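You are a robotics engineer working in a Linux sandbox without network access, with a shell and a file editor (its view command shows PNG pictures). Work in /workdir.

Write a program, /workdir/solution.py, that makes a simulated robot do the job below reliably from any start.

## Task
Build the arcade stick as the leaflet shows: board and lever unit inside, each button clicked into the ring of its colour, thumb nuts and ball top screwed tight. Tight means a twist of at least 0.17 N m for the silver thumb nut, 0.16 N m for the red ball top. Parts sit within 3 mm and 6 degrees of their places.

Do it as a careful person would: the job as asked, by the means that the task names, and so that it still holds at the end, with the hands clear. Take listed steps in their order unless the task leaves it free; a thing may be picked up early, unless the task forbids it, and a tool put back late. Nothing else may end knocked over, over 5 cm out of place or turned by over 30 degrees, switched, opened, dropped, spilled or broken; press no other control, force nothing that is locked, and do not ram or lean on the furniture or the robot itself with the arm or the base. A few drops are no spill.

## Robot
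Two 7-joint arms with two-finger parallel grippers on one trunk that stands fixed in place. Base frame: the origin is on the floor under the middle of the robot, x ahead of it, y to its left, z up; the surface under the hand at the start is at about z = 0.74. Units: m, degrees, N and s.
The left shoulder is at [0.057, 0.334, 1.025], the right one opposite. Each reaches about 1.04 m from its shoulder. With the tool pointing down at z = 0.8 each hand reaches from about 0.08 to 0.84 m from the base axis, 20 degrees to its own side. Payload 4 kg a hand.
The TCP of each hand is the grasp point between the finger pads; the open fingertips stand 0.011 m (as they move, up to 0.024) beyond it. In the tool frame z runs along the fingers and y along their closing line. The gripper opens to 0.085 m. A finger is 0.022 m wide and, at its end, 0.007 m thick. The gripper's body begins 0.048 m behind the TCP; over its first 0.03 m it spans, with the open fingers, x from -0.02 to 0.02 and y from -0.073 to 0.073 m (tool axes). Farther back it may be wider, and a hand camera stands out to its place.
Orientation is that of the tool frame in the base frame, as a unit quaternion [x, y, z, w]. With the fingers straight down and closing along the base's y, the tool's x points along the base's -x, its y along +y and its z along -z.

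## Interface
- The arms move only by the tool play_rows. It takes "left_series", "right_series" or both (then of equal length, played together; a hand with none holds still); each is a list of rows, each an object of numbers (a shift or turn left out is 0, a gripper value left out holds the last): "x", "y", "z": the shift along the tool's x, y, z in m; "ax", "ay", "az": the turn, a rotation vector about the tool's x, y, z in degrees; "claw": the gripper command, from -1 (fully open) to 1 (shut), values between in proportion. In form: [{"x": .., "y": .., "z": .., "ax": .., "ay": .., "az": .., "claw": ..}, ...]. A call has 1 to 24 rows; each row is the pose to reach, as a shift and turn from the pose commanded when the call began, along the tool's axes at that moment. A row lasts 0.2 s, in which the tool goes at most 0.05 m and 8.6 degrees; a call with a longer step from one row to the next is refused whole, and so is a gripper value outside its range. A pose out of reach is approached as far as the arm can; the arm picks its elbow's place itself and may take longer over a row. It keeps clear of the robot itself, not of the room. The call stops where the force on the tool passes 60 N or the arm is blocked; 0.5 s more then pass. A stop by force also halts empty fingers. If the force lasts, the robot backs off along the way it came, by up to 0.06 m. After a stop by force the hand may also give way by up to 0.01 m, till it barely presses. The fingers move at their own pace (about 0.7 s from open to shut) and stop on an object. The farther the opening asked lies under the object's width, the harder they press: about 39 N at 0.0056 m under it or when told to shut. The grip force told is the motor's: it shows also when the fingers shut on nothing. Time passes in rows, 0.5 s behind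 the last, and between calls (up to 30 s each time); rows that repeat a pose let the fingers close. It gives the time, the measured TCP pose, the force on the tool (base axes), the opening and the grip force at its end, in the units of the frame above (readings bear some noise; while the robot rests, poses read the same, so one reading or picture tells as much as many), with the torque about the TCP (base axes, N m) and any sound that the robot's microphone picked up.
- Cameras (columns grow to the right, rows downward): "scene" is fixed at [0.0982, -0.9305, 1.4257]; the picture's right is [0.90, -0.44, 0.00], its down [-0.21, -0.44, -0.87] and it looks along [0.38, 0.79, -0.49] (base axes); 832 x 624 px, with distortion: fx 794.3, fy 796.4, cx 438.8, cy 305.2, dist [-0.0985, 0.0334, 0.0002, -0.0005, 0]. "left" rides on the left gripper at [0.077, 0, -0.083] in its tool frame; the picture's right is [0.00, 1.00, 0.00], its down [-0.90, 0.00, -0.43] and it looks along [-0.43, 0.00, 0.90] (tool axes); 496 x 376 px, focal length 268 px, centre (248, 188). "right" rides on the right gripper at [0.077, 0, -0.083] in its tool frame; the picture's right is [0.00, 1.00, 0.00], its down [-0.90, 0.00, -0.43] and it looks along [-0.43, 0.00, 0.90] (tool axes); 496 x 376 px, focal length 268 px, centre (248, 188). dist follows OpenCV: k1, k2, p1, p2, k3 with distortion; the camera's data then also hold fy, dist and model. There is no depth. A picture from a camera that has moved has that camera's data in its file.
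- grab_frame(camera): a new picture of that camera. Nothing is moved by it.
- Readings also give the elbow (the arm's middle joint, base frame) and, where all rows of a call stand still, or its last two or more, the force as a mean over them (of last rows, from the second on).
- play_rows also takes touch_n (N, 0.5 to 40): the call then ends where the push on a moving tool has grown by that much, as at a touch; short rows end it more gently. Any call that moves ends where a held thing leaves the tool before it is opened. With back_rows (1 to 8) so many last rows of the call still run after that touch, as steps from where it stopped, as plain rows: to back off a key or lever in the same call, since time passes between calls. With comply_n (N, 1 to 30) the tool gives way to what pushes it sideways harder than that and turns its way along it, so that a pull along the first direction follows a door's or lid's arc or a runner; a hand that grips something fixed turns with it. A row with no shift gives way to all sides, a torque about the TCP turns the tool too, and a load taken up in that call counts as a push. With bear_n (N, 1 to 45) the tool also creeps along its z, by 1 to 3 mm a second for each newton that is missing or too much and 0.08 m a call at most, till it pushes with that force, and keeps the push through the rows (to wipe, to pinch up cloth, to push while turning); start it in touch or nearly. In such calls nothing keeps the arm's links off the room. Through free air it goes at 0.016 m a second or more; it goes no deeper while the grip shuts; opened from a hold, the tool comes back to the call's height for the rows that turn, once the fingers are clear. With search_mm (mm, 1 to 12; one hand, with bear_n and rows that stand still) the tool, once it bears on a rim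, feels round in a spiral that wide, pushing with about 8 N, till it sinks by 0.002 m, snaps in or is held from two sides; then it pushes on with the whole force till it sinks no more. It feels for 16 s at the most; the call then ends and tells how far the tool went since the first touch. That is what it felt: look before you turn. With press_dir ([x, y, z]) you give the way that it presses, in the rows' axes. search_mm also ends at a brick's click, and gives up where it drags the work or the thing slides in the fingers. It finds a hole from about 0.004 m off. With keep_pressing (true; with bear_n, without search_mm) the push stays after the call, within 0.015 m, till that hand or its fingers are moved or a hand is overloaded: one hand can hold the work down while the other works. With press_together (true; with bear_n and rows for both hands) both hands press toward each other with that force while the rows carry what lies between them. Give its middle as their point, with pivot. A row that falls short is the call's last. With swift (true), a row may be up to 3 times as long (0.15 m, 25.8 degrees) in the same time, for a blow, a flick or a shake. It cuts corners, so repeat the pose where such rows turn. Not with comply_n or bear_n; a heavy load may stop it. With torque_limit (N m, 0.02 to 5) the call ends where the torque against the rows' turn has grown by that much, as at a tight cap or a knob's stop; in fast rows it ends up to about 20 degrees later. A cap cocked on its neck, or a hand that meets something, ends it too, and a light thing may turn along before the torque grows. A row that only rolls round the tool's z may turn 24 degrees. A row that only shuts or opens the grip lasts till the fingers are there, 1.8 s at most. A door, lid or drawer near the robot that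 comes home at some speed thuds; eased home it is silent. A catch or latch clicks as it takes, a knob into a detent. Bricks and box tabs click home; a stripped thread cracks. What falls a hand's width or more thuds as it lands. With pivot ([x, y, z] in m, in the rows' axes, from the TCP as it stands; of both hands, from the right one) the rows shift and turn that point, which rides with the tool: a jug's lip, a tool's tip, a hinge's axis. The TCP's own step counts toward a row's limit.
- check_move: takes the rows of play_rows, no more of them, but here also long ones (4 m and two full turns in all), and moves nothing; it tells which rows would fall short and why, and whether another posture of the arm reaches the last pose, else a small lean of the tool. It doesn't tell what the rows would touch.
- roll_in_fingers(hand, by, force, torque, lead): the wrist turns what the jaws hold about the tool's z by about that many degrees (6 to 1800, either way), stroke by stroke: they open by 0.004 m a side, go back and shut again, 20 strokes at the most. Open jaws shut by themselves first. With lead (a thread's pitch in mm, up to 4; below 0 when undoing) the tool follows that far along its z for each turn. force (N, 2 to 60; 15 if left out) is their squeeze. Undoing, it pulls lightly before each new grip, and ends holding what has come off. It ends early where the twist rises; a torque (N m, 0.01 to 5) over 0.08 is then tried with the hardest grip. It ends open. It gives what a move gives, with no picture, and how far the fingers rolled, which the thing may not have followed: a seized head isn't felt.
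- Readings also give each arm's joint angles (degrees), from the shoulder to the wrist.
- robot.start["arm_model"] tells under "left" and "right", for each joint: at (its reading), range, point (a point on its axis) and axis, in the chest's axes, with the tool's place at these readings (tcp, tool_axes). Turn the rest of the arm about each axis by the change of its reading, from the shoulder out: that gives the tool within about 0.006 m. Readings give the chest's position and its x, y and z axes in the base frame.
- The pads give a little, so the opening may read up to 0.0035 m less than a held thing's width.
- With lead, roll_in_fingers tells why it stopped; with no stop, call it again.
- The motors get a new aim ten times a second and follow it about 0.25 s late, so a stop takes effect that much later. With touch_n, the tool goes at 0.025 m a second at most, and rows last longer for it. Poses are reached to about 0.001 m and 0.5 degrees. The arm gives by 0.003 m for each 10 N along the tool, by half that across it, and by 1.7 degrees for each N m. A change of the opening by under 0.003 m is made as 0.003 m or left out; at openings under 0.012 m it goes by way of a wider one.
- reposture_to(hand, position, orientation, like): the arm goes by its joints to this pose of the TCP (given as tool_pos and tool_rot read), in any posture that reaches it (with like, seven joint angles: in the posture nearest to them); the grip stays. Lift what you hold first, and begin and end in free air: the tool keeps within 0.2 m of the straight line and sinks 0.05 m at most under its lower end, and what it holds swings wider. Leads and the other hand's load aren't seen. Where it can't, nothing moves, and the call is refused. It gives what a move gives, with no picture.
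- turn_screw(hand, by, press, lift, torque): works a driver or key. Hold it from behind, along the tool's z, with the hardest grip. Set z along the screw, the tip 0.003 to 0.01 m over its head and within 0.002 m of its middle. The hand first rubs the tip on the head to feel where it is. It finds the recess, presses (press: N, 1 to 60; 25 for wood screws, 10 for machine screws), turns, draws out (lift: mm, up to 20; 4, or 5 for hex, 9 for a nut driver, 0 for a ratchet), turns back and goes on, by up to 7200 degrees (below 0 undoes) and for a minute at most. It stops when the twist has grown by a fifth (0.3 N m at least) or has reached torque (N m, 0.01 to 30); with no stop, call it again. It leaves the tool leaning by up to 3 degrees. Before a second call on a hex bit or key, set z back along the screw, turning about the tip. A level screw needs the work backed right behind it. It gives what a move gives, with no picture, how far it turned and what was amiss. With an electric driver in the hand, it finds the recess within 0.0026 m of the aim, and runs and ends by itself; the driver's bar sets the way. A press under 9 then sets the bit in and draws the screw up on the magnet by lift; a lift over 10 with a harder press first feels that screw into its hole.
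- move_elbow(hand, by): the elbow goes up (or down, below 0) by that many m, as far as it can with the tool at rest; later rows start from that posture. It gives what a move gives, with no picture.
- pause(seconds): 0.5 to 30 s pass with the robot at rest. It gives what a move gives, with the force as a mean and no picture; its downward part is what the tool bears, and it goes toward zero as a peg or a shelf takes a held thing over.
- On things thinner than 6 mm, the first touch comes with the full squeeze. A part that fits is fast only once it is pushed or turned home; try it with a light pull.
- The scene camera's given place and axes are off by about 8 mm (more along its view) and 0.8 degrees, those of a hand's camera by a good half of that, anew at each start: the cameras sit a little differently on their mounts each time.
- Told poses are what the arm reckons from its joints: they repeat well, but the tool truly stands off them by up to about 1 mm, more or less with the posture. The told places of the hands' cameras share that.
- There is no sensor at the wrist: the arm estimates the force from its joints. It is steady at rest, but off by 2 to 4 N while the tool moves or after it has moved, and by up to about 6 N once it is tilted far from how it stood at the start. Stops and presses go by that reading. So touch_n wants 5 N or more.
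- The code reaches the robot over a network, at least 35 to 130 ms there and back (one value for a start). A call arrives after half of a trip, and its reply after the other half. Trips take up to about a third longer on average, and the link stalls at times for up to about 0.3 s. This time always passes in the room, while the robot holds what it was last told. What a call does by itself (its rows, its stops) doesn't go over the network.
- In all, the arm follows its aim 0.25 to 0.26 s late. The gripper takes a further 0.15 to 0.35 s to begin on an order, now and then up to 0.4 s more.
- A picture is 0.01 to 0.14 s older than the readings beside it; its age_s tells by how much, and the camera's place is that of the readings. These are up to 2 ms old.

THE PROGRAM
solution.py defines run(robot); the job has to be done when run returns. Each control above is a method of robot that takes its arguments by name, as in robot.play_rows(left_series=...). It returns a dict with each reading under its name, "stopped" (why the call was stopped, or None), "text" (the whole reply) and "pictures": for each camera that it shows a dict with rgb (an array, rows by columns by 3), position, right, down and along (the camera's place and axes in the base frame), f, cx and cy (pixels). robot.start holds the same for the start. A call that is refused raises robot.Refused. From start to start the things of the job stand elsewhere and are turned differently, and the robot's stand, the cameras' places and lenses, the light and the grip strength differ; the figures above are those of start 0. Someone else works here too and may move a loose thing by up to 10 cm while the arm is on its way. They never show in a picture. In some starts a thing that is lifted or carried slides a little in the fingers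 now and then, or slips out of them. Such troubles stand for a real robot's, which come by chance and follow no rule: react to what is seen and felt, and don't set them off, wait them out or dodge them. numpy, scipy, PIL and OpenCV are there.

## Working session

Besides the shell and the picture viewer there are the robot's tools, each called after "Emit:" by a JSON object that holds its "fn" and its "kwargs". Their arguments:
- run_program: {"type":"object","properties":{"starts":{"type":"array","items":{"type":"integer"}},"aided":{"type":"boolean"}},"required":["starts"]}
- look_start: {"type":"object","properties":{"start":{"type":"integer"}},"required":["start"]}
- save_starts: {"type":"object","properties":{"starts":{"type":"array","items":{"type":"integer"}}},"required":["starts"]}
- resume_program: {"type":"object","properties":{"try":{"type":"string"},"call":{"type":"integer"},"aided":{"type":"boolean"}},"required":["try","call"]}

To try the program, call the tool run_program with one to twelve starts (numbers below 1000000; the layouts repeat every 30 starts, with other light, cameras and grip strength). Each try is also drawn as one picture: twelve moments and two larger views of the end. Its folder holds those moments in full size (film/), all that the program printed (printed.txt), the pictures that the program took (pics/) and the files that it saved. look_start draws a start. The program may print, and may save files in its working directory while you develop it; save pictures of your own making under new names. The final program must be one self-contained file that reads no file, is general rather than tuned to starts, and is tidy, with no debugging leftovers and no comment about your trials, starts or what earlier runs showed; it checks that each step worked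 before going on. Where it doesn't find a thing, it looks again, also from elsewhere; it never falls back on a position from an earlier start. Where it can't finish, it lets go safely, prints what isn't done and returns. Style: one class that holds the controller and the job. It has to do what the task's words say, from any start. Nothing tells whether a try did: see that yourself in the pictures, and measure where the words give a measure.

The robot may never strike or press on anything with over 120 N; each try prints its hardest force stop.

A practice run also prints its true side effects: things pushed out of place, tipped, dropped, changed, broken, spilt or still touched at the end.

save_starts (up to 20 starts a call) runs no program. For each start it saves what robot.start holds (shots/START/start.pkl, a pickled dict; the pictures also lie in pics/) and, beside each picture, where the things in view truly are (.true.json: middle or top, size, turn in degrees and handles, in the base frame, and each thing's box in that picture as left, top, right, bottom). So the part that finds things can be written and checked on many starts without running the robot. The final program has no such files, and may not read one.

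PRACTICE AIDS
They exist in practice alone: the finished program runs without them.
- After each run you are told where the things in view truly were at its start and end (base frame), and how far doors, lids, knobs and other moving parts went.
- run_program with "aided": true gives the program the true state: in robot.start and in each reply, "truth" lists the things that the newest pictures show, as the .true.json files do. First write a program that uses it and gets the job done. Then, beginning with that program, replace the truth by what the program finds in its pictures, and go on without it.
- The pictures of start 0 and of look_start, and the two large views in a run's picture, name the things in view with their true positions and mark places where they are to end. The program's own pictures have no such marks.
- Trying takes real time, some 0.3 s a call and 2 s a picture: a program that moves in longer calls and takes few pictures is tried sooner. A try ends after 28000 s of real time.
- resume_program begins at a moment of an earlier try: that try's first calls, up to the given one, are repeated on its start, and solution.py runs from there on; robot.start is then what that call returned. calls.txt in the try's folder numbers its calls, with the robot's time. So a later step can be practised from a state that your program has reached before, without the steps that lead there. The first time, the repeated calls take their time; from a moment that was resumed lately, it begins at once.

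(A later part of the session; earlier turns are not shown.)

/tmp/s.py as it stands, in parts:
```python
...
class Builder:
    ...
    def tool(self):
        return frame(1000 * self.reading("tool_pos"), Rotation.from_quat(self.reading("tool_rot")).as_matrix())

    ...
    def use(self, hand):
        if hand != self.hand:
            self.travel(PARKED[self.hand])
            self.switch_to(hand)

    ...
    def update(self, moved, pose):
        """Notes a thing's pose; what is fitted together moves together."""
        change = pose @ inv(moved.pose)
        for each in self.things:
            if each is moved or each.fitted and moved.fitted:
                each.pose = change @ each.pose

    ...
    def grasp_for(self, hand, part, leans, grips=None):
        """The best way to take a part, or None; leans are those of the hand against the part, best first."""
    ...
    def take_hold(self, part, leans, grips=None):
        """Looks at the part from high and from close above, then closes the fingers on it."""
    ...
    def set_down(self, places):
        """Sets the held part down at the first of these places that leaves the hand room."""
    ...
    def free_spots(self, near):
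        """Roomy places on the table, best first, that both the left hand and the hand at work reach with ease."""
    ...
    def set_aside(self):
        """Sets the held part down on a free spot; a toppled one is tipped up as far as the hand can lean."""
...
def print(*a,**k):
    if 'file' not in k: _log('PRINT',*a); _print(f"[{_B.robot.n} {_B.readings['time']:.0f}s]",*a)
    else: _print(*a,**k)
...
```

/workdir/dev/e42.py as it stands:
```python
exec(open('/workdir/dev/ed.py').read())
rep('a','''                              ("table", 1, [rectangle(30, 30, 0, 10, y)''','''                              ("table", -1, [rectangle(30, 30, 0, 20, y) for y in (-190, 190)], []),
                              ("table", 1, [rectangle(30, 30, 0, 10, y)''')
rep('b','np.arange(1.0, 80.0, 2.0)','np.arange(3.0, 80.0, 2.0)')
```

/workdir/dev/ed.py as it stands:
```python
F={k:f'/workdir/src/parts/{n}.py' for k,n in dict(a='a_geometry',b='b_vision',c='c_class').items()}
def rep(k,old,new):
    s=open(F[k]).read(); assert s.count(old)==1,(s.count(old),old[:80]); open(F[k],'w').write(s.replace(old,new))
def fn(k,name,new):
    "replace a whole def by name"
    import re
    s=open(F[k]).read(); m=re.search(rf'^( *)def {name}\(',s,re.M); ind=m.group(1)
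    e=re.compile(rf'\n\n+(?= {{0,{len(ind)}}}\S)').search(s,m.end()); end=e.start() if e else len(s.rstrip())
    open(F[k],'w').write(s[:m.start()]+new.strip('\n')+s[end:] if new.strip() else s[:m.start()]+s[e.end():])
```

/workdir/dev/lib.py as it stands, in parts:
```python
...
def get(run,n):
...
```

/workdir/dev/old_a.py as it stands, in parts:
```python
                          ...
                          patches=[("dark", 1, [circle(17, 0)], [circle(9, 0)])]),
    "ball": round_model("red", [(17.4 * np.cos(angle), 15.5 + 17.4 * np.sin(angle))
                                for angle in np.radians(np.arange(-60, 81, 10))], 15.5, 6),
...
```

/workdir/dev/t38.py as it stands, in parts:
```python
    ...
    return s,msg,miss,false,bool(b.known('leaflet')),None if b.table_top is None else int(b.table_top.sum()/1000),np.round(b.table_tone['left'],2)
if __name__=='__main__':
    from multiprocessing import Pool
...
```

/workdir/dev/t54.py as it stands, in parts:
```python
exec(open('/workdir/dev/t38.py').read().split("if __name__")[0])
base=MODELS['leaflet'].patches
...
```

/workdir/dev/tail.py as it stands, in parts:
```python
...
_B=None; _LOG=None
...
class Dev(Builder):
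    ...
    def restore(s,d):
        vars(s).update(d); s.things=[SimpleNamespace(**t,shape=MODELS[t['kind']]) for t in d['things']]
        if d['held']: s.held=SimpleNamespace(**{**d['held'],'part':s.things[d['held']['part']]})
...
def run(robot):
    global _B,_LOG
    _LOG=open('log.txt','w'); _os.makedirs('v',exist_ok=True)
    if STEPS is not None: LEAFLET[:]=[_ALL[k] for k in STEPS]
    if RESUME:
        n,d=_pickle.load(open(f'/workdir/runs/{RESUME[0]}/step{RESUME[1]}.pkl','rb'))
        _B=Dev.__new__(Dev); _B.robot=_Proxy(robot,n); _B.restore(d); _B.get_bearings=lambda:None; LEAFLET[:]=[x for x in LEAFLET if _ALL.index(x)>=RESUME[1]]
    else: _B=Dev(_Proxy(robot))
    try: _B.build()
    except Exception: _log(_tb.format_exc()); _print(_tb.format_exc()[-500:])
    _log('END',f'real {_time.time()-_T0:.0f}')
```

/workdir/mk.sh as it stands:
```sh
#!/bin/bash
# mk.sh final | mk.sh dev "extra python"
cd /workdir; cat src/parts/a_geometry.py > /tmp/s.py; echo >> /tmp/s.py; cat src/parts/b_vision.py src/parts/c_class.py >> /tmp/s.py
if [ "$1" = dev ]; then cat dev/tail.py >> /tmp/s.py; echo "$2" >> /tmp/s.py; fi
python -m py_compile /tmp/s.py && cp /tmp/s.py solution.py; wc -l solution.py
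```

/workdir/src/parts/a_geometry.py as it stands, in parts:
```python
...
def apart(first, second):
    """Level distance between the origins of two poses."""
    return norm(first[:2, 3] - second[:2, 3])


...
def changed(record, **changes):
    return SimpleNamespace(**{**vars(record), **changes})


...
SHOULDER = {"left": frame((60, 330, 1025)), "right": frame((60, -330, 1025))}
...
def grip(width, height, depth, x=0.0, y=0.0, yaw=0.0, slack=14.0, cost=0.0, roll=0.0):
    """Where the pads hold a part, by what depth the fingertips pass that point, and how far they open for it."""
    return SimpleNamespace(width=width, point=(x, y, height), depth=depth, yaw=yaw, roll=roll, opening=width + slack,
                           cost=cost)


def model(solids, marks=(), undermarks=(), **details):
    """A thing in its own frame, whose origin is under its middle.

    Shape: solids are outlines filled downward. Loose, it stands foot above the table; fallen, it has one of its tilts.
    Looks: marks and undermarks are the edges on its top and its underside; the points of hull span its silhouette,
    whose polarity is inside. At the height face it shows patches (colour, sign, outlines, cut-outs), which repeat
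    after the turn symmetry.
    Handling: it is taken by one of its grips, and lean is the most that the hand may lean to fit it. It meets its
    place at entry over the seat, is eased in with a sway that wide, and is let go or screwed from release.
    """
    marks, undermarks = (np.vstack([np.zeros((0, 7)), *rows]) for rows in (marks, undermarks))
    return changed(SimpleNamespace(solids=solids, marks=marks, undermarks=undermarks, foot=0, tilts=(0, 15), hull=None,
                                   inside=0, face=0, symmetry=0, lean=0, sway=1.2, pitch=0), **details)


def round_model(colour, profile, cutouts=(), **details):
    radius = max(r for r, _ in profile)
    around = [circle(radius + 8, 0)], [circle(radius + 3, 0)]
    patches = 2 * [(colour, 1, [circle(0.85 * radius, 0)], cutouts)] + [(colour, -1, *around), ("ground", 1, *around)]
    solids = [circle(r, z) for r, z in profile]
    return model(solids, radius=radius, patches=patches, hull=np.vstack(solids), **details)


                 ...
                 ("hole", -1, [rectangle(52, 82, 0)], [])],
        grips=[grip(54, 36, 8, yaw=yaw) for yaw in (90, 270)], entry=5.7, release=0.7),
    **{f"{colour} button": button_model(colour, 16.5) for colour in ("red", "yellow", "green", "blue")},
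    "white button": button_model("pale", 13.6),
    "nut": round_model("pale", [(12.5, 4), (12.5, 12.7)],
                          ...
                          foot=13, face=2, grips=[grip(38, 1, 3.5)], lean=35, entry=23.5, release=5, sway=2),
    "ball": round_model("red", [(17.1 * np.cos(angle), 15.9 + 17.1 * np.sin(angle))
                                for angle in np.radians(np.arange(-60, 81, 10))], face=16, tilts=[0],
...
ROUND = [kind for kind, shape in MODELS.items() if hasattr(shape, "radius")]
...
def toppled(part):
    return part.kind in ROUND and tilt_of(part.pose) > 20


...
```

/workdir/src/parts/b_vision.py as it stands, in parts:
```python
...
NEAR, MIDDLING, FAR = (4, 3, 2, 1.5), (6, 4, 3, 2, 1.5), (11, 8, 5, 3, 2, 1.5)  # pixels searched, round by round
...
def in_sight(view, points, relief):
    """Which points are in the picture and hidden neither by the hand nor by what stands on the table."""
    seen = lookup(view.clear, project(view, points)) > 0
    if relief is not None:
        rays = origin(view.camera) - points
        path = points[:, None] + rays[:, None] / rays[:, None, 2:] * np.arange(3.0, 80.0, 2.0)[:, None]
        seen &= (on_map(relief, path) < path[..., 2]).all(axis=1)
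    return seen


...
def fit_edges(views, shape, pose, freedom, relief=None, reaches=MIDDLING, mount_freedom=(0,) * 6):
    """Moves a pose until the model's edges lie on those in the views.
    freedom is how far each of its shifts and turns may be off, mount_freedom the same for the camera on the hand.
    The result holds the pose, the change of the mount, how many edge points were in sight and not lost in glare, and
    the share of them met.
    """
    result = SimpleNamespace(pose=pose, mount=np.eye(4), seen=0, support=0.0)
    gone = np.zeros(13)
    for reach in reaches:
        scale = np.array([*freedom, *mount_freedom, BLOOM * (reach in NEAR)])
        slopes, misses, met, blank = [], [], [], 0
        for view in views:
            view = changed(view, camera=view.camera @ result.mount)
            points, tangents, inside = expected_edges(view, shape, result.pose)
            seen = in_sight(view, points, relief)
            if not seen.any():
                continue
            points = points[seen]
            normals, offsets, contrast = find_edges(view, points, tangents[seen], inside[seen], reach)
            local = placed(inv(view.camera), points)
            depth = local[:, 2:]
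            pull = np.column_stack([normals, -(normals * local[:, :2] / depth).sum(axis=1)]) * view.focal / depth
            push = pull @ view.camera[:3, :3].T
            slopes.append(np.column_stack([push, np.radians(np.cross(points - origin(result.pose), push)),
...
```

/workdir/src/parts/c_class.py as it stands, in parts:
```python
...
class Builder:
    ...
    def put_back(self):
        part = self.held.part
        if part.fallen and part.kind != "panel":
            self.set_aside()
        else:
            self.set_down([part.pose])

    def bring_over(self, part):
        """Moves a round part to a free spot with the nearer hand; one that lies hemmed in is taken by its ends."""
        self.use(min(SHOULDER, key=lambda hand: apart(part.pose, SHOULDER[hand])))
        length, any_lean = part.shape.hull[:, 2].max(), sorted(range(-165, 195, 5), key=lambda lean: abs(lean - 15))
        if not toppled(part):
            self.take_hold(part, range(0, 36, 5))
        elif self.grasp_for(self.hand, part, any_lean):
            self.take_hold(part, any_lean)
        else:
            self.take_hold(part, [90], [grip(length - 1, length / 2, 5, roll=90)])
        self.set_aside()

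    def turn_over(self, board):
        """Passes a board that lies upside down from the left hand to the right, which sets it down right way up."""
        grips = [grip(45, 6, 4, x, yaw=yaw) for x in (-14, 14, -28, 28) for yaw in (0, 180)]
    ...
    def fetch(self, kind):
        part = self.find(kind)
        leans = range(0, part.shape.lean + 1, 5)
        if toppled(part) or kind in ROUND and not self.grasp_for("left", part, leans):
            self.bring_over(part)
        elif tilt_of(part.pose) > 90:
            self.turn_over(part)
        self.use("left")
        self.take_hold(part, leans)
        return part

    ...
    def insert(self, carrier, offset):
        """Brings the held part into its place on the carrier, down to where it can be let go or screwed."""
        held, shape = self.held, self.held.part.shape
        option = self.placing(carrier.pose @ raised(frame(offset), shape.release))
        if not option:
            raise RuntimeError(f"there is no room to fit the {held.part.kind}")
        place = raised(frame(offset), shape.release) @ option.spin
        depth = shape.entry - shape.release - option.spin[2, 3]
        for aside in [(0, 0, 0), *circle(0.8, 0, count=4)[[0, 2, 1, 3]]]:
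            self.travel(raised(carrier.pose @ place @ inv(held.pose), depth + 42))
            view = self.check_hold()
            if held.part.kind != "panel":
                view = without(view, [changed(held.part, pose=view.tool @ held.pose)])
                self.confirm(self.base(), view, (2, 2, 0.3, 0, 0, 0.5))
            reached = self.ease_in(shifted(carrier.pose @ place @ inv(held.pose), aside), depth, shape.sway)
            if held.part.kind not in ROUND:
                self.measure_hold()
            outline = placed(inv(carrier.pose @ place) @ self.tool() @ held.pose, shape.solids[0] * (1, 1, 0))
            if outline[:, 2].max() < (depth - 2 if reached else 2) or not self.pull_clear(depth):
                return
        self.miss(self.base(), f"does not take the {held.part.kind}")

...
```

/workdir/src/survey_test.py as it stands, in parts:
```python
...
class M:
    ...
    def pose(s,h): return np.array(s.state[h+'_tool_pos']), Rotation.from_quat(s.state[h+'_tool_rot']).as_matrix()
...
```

View /workdir/v/a.png

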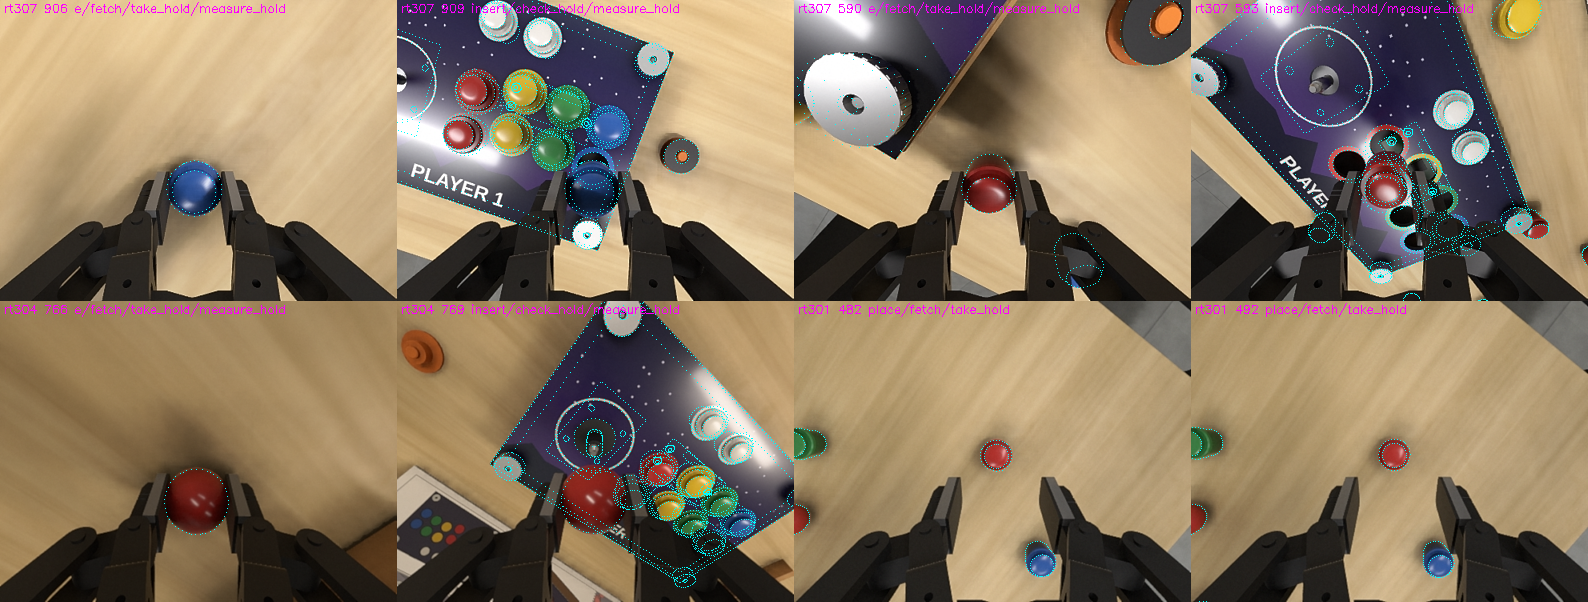

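```bash
cd /workdir && cat > dev/e43.py <<'E'
exec(open('/workdir/dev/ed.py').read())
rep('b','np.arange(3.0, 80.0, 2.0)','np.arange(1.0, 80.0, 2.0)')
rep('b','''        slopes, misses, met, blank = [], [], [], 0
''','''        slopes, misses, met, blank = [], [], [], 0
        sunk = np.clip(pose[2, 3] - result.pose[2, 3], 0, 2)  # a thing must not vanish in its own relief
''')
rep('b','''            seen = in_sight(view, points, relief)
''','''            seen = in_sight(view, points + (0, 0, sunk), relief)
''')
rep('c','[[0, 2, 1, 3]]','[[2, 0, 1, 3]]')
E
python dev/e43.py; cat > dev/t56.py <<'E'
exec(open('/workdir/dev/t38.py').read().split("if __name__")[0])
import re
V=[]
for f in sorted(glob.glob('/workdir/runs/0[45]*_start*/log.txt')):
    run=f.split('/')[-2]; t=open(f).read()
    if 'STEP 19' not in t: continue
    t=t.split('STEP 19')[1]
    try: V.append([get(run,int(re.search(rf'^(\d+) .*FIT {k}',t,re.M).group(1))) for k in('take/confirm','take/measure_hold','insert/check_hold')])
    except AttributeError: pass
print(len(V))
for r,z in ((17.1,15.9),(17.3,15.9),(17.4,15.9),(17.5,15.9),(17.4,15.4),(17.4,16.4)):
    sh=round_model('red',[(r*np.cos(a),z+r*np.sin(a)) for a in np.radians(np.arange(-60,81,10))]); A=[]
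    for a,b,c in V:
        if not(b.held and c.held): continue
        p=[t for t in a.things if t.kind=='ball']; p=min(p,key=lambda t:apart(t.pose,a.tool)); f0=fit_edges([a],sh,p.pose,(4,4,0,0,0,0),None,NEAR); h=inv(b.tool)@f0.pose
        f1=fit_edges([changed(b,camera=inv(b.tool)@b.camera)],sh,h,(2,2,0,0,0,0),None,NEAR); f2=fit_edges([changed(c,camera=inv(c.tool)@c.camera)],sh,f1.pose,(2,2,0,0,0,0),None,NEAR)
        A.append([f0.support,f1.support,f2.support,f1.pose[0,3]-h[0,3],f2.pose[0,3]-h[0,3],f1.pose[1,3],f2.pose[1,3]])
    A=np.array(A); print(r,z,'mean',A.mean(0),'min',A[:,:3].min(0),'sd',A[:,3:].std(0))
E
python dev/t56.py
```

```text
0/workdir/dev/t56.py:18: RuntimeWarning: Mean of empty slice.
  A=np.array(A); print(r,z,'mean',A.mean(0),'min',A[:,:3].min(0),'sd',A[:,3:].std(0))
numpy/_core/_methods.py:144: RuntimeWarning: invalid value encountered in scalar divide
  ret = ret.dtype.type(ret / rcount)
Traceback (most recent call last):
  File "/workdir/dev/t56.py", line 18, in <module>
    A=np.array(A); print(r,z,'mean',A.mean(0),'min',A[:,:3].min(0),'sd',A[:,3:].std(0))
                                                    ~^^^^^^
IndexError: too many indices for array: array is 1-dimensional, but 2 were indexed
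```

```bash
cd /workdir && sed -i "s#FIT {k}#FIT \\\\S*{k}#; s#'take/confirm','take/measure_hold'#'place/fetch/take_hold/confirm','place/fetch/take_hold/measure_hold'#" dev/t56.py && python dev/t56.py
```

```text
56
17.1 15.9 mean [0.98 0.8  0.79 0.21 0.29 0.11 0.13] min [0.82 0.48 0.37] sd [0.43 0.36 0.29 0.33]
17.3 15.9 mean [0.98 0.97 0.93 0.55 0.31 0.1  0.11] min [0.89 0.61 0.45] sd [0.31 0.37 0.27 0.3 ]
17.4 15.9 mean [0.97 0.99 0.95 0.53 0.31 0.09 0.13] min [0.82 0.84 0.47] sd [0.3  0.43 0.27 0.29]
17.5 15.9 mean [0.94 0.99 0.93 0.49 0.28 0.08 0.11] min [0.73 0.86 0.48] sd [0.31 0.42 0.28 0.29]
17.4 15.4 mean [0.98 0.97 0.93 0.44 0.22 0.1  0.13] min [0.85 0.61 0.4 ] sd [0.3  0.42 0.26 0.3 ]
17.4 16.4 mean [0.95 0.99 0.93 0.6  0.4  0.08 0.1 ] min [0.8  0.9  0.45] sd [0.31 0.42 0.28 0.31]
```

```bash
cd /workdir && sed -n '/^def size_of/,$p' src/parts/a_geometry.py; W=170 ./lg 050_303 75 94; cat dev/drop2.py | head -30
```

```text
def size_of(shape):
    return norm(np.vstack(shape.solids)[:, :2], axis=1).max()


def gripping(pose, grip, yaw=0, lean=0, floor=-np.inf):
    """The pose of the tool that holds a thing by a grip, with the fingertips no lower than the floor."""
    tool = (pose @ pointing_down(grip.point, grip.yaw + yaw, lean)
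            @ upright((0, 0, grip.depth - tip_reach(grip.width)), grip.roll))
    return raised(tool, max(0, floor - 0.3 - placed(tool, np.vstack(finger_faces(grip.width)))[:, 2].min()))


def relief_of(things):
    """A map of the heights of the table with these things on it, one cell a millimetre."""
    relief = np.full(MAP_SIZE[::-1], TABLE, np.float32)
    outlines = [placed(each.pose, outline) for each in things for outline in each.shape.solids]
    for outline in sorted(outlines, key=lambda outline: outline[:, 2].max()):
        fill(relief, outline[:, :2] - MAP_CORNER, outline[:, 2].max())
    return relief


def room_in(free):
    """For each cell of a map the distance to the nearest that is not free."""
    return cv2.distanceTransform(np.uint8(free), cv2.DIST_L2, 5)
75 134s FIT take/confirm d [0.24 0.31 0.] r [0. 0. 0.08] at [615.02 726.81 740.] yaw 25.77 n 140 sup 0.97
76 135s l take/travel 5 [615. 726.3 823.3] y116 l0 e [-0. -0.5 0.3] F [-0.4 -0.3 -0.7] Tz 0.03 w68.4 g0 J100
77 135s FIT take/confirm d [-1.36 0.76 0.] r [0. 0. 0.78] at [613.66 727.57 740.] yaw 26.56 n 140 sup 0.23
77 135s PRINT Trying again: the lever is not where it was.
78 137s l look_around/look_from/travel/rise/move 4 [614.4 726.5 940.5] y116 l0 e [-0.6 -0.2 0.5] F [-0.5 0.1 -1.] Tz -0.07 w68.4 g0 J100
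79 138s l look_around/look_from/travel 3 [615.3 726.6 940.] y115 l0 e [0.3 0.3 0.] F [-1.2 0.2 -0.5] Tz -0.09 w85.1 g0 J100
81 142s l look_around/look_from/travel 15 [614.8 726.5 939.7] y-144 l0 e [-0.2 0.2 -0.3] F [-0.9 -0.5 0.3] Tz -0.03 w85.1 g0 J3
83 146s l look_around/look_from/travel 15 [614.8 726. 939.9] y-45 l0 e [-0.2 -0.3 -0.1] F [0.1 0.8 -1.4] Tz -0.05 w85.1 g0 J-94
85 152s l take_stock/note_fallen/look_around/look_from/travel 21 [628.2 725.2 940.1] y147 l0 e [0.1 0.3 0.1] F [-0.5 -0.2 0.] Tz -0.06 w85.1 g0 J69
86 154s l take_stock/note_fallen/look_around/look_from/travel 9 [649.4 737.3 850.] y115 l0 e [-0.1 -0.4 0.4] F [-1.5 0.1 -1.2] Tz 0.02 w85.1 g0 J100
88 158s l take_stock/note_fallen/look_around/look_from/travel 15 [649.3 737.8 849.9] y-145 l0 e [-0.2 0.1 0.3] F [-1.2 -0.1 -0.7] Tz 0.03 w85.1 g0 J1
90 162s l take_stock/note_fallen/look_around/look_from/travel 15 [649.9 737.9 849.4] y-45 l0 e [0.4 0.2 -0.2] F [-1.8 0.7 -0.2] Tz -0.06 w85.1 g0 J-98
91 162s FIT take_stock/note_fallen/settled d [0.21 0.08 0.] r [0. 0. 0.02] at [663.53 747.37 740.] yaw 26.53 n 420 sup 0.88
92 164s l travel/rise/move 1 [648.9 737.4 856.1] y-45 l0 e [0.1 0.2 0.] F [-1. 0. -1.4] Tz -0.11 w85.1 g0 J-98
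93 169s l travel 20 [649.5 737.6 849.5] y173 l0 e [-0.1 -0.2 -0.1] F [-0.8 0.2 1.1] Tz 0.05 w85.1 g0 J42
93 169s PRINT Trying again: there is no room to take the lever.
94 170s l look_around/look_from/travel/rise/move 4 [630.6 724.8 939.9] y173 l0 e [-0.1 0.2 -0.1] F [-0.2 -0.8 -1.] Tz -0.1 w85.1 g0 J43
# induced drops
import random as _random
class Dev(Dev):
    drop_in=None
    def follow(s,poses,opening=None,**o):
        if s.drop_in is None or not s.held or 'travel' not in _stack(): return super().follow(poses,opening,**o)
        if s.drop_in>=min(len(poses),19): 
            s.drop_in=max(0,s.drop_in-len(poses))
            if 'rise' in _stack(): return super().follow(poses,opening,**o)
            s.drop_in=min(len(poses),19)-1
        k,s.drop_in=s.drop_in,None
        steps=[inv(s.aim)@p for p in (poses+3*poses[-1:])[:k+4]]
        rows=[dict(zip(("x","y","z","ax","ay","az"),[*(origin(t)/1000).tolist(),*turn_of(t).tolist()]),**({'claw':max(-1,1-2*(s.held.grip.width+_random.uniform(3.5,8))/85)} if i>=k else {})) for i,t in enumerate(steps)]
        s.readings.update(s.robot.play_rows(**{f"{s.hand}_series":rows})); s.aim=s.tool(); _log('DROP',s.held.part.kind,'row',k,'of',len(poses))
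        s.set_fingers(0)

DROPS={}
class Dev(Dev):
    todo=0
    def wanted(s,kind): return sum(step[0]==kind for step in _ALL)-sum(e.kind==kind and e.fitted for e in s.things)-s.__dict__.setdefault('lost',[]).count(kind)
    def insert(s,*a):
        if s.todo: s.todo-=1; s.drop_in=_random.randint(1,12)
        return super().insert(*a)
    def note_fallen(s,kind,views):
        super().note_fallen(kind,views); t=s.things[-1]
        _log('FALLEN',kind,*((origin(t.pose).round(),f'tilt {tilt_of(t.pose):.0f}',t.fallen) if t.kind==kind and t.quality==2 else ('none',)),[(x['centre'],x['tilt']) for x in s.readings.get('truth') or [] if norm(np.array(x['centre'])*1000-origin(t.pose))<30 and t.quality==2])
    def survey(s,hand,roll=0):
        if roll==85: raise LookupError('enough')
        return super().survey(hand,roll)
    def do_step(s,*step):
```

```bash
cd /workdir && cat > dev/e44.py <<'E'
exec(open('/workdir/dev/ed.py').read())
rep('a','[(17.1 * np.cos(angle), 15.9 + 17.1 * np.sin(angle))','[(17.4 * np.cos(angle), 15.5 + 17.4 * np.sin(angle))')
rep('a','''    Handling: it is taken by one of its grips, and lean is the most that the hand may lean to fit it. It meets its
    place at entry over the seat, is eased in with a sway that wide, and is let go or screwed from release.
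''','''    Handling: it is taken by one of its grips, or brought over by one of its far_grips, and lean is the most that the
    hand may lean to fit it. It meets its place at entry over the seat, is eased in with a sway that wide, and is let
    go or screwed from release.
''')
rep('a','''inside=0, face=0, symmetry=0, lean=0, sway=1.2, pitch=0), **details)''','''inside=0, face=0, symmetry=0, far_grips=None, lean=0, sway=1.2, pitch=0), **details)''')
rep('a','''        grips=[grip(54, 36, 8, yaw=yaw) for yaw in (90, 270)], entry=5.7, release=0.7),
''','''        grips=[grip(54, 36, 8, yaw=yaw) for yaw in (90, 270)],
        far_grips=[grip(9, 60, 7, yaw=yaw) for yaw in range(0, 360, 10)], entry=5.7, release=0.7),
''')
fn('c','bring_over','''
    def bring_over(self, part):
        """Moves a part to a free spot with the nearer hand; one that lies hemmed in is taken by its ends."""
        self.use(min(SHOULDER, key=lambda hand: apart(part.pose, SHOULDER[hand])))
        any_lean = sorted(range(-165, 195, 5), key=lambda lean: abs(lean - 15))
        if not toppled(part):
            self.take_hold(part, range(0, 36, 5), part.shape.far_grips)
        elif self.grasp_for(self.hand, part, any_lean):
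            self.take_hold(part, any_lean)
        else:
            length = part.shape.hull[:, 2].max()
            self.take_hold(part, [90], [grip(length - 1, length / 2, 5, roll=90)])
        self.set_aside()
''')
rep('c','''or kind in ROUND and not self.grasp_for("left", part, leans):''','''or kind in (*ROUND, "lever") and not self.grasp_for("left", part, leans):''')
rep('c','''            self.set_down([part.pose])
''','''            self.set_down([part.pose, *self.free_spots(part.pose)])
''')
E
python dev/e44.py; python - <<'E'
s=open('/workdir/dev/tail.py').read()
s=s.replace("_B.restore(d); _B.get_bearings","_B.restore(d); _B.readings.update(robot.start); _B.aim=_B.tool(); _B.get_bearings")
open('/workdir/dev/tail.py','w').write(s)
E
./mk.sh dev "STEPS=[1,2]; RESUME=('050_start303',1)"
```

```text
1478 solution.py
```

Emit:
{"fn": "resume_program", "kwargs": {"try": "050_start303", "call": 79, "aided": true}}

```text
start 303: the program ran to its end; ended at 138 s after 0 calls; force stops 0; side effects: none; picture: runs/051_start303/film.png
truly, at the start (base frame, m): arcade stick case middle [0.68, 0.147, 0.774], turned -99.0 degrees; encoder board middle [0.645, 0.35, 0.745], turned 5.0 degrees; lever unit middle [0.615, 0.727, 0.78], turned 26.0 degrees; top panel middle [0.694, 0.474, 0.764], turned -111.0 degrees; shaft cover middle [0.435, -0.091, 0.754], turned 98.0 degrees; dust washer middle [0.714, -0.065, 0.754], turned -106.0 degrees; silver thumb nut middle [0.653, -0.077, 0.746], turned -34.0 degrees; silver thumb nut middle [0.549, 0.259, 0.746], turned -17.0 degrees; silver thumb nut middle [0.426, -0.014, 0.746], turned -105.0 degrees; silver thumb nut middle [0.535, 0.084, 0.746], turned -113.0 degrees; red arcade button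 middle [0.475, -0.155, 0.755], turned -81.0 degrees; yellow arcade button middle [0.795, -0.182, 0.755], turned -117.0 degrees; green arcade button middle [0.486, 0.16, 0.755], turned -168.0 degrees; blue arcade button middle [0.518, -0.27, 0.755], turned -76.0 degrees; red arcade button middle [0.446, 0.092, 0.755], turned 155.0 degrees; yellow arcade button middle [0.49, -0.054, 0.755], turned 49.0 degrees
truly, at the end (base frame, m): arcade stick case middle [0.68, 0.147, 0.774], turned -99.0 degrees; encoder board middle [0.686, 0.098, 0.76], turned -99.0 degrees; lever unit middle [0.664, 0.748, 0.78], turned 26.0 degrees; top panel middle [0.714, 0.525, 0.764], turned -111.0 degrees; shaft cover middle [0.435, -0.091, 0.754], turned 98.0 degrees; silver thumb nut middle [0.653, -0.077, 0.746], turned -34.0 degrees; silver thumb nut middle [0.549, 0.259, 0.746], turned -17.0 degrees; silver thumb nut middle [0.426, -0.014, 0.746], turned -105.0 degrees; silver thumb nut middle [0.535, 0.084, 0.746], turned -113.0 degrees; red arcade button middle [0.475, -0.155, 0.755], turned -81.0 degrees; yellow arcade button middle [0.795, -0.182, 0.755], turned -117.0 degrees; green arcade button middle [0.486, 0.16, 0.755], turned -168.0 degrees; blue arcade button middle [0.518, -0.27, 0.755], turned -76.0 degrees; red arcade button middle [0.446, 0.092, 0.755], turned 155.0 degrees; yellow arcade button middle [0.49, -0.054, 0.755], turned 49.0 degrees; green arcade button middle [0.432, -0.212, 0.755], turned 170.0 degrees
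      ~~~~~~~~^^
  File "solution.py", line 1400, in build
    self.do_step(*steps[0])
    ~~~~~~~~~~~~^^^^^^^^^^^
  File "solution.py", line 1463, in do_step
    k=_ALL.index(step); _log('STEP',k,*step,f'real {_time.time()-_T0:.0f}'); _pickle.dump((s.robot.n,s.state()),open(f'step{k}.pkl','wb'))
                                                                             ~~~~~~~~~~~~^^^^^^^^^^^^^^^^^^^^^^^^^^^^^^^^^^^^^^^^^^^^^^^^^
AttributeError: Can't get local object 'run.<locals>.<lambda>'
```

```bash
cd /workdir && sed -i 's/_B.get_bearings=lambda:None/Dev.get_bearings=lambda s:None/' dev/tail.py && ./mk.sh dev "STEPS=[1,2]; RESUME=('050_start303',1)"
```

```text
1478 solution.py
```

Emit:
{"fn": "resume_program", "kwargs": {"try": "050_start303", "call": 79, "aided": true}}

```text
start 303: the program ran to its end; ended at 316 s after 130 calls; force stops 0; side effects: none; picture: runs/052_start303/film.png
truly, at the start (base frame, m): arcade stick case middle [0.68, 0.147, 0.774], turned -99.0 degrees; encoder board middle [0.645, 0.35, 0.745], turned 5.0 degrees; lever unit middle [0.615, 0.727, 0.78], turned 26.0 degrees; top panel middle [0.694, 0.474, 0.764], turned -111.0 degrees; shaft cover middle [0.435, -0.091, 0.754], turned 98.0 degrees; dust washer middle [0.714, -0.065, 0.754], turned -106.0 degrees; silver thumb nut middle [0.653, -0.077, 0.746], turned -34.0 degrees; silver thumb nut middle [0.549, 0.259, 0.746], turned -17.0 degrees; silver thumb nut middle [0.426, -0.014, 0.746], turned -105.0 degrees; silver thumb nut middle [0.535, 0.084, 0.746], turned -113.0 degrees; red arcade button middle [0.475, -0.155, 0.755], turned -81.0 degrees; yellow arcade button middle [0.795, -0.182, 0.755], turned -117.0 degrees; green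 arcade button middle [0.486, 0.16, 0.755], turned -168.0 degrees; blue arcade button middle [0.518, -0.27, 0.755], turned -76.0 degrees; red arcade button middle [0.446, 0.092, 0.755], turned 155.0 degrees; yellow arcade button middle [0.49, -0.054, 0.755], turned 49.0 degrees
truly, at the end (base frame, m): arcade stick case middle [0.64, 0.163, 0.774], turned -99.0 degrees; encoder board middle [0.647, 0.114, 0.76], turned -99.0 degrees; lever unit middle [0.645, 0.241, 0.79], turned 81.0 degrees; top panel middle [0.639, 0.164, 0.794], turned -99.0 degrees; shaft cover middle [0.435, -0.091, 0.754], turned 98.0 degrees; silver thumb nut middle [0.653, -0.077, 0.746], turned -34.0 degrees; silver thumb nut middle [0.511, 0.29, 0.746], turned -62.0 degrees; silver thumb nut middle [0.426, -0.014, 0.746], turned -105.0 degrees; silver thumb nut middle [0.491, 0.231, 0.746], turned -105.0 degrees; red arcade button middle [0.475, -0.155, 0.755], turned -81.0 degrees; green arcade button middle [0.486, 0.16, 0.755], turned -168.0 degrees; blue arcade button middle [0.518, -0.27, 0.755], turned -76.0 degrees; red arcade button middle [0.446, 0.092, 0.755], turned 155.0 degrees; yellow arcade button middle [0.49, -0.054, 0.755], turned 49.0 degrees; green arcade button middle [0.432, -0.212, 0.755], turned 170.0 degrees; blue arcade button middle [0.708, -0.149, 0.755], turned -98.0 degrees
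[74 139s] Trying again: the lever is not where it was.
[199 310s] The arcade stick is built.
```

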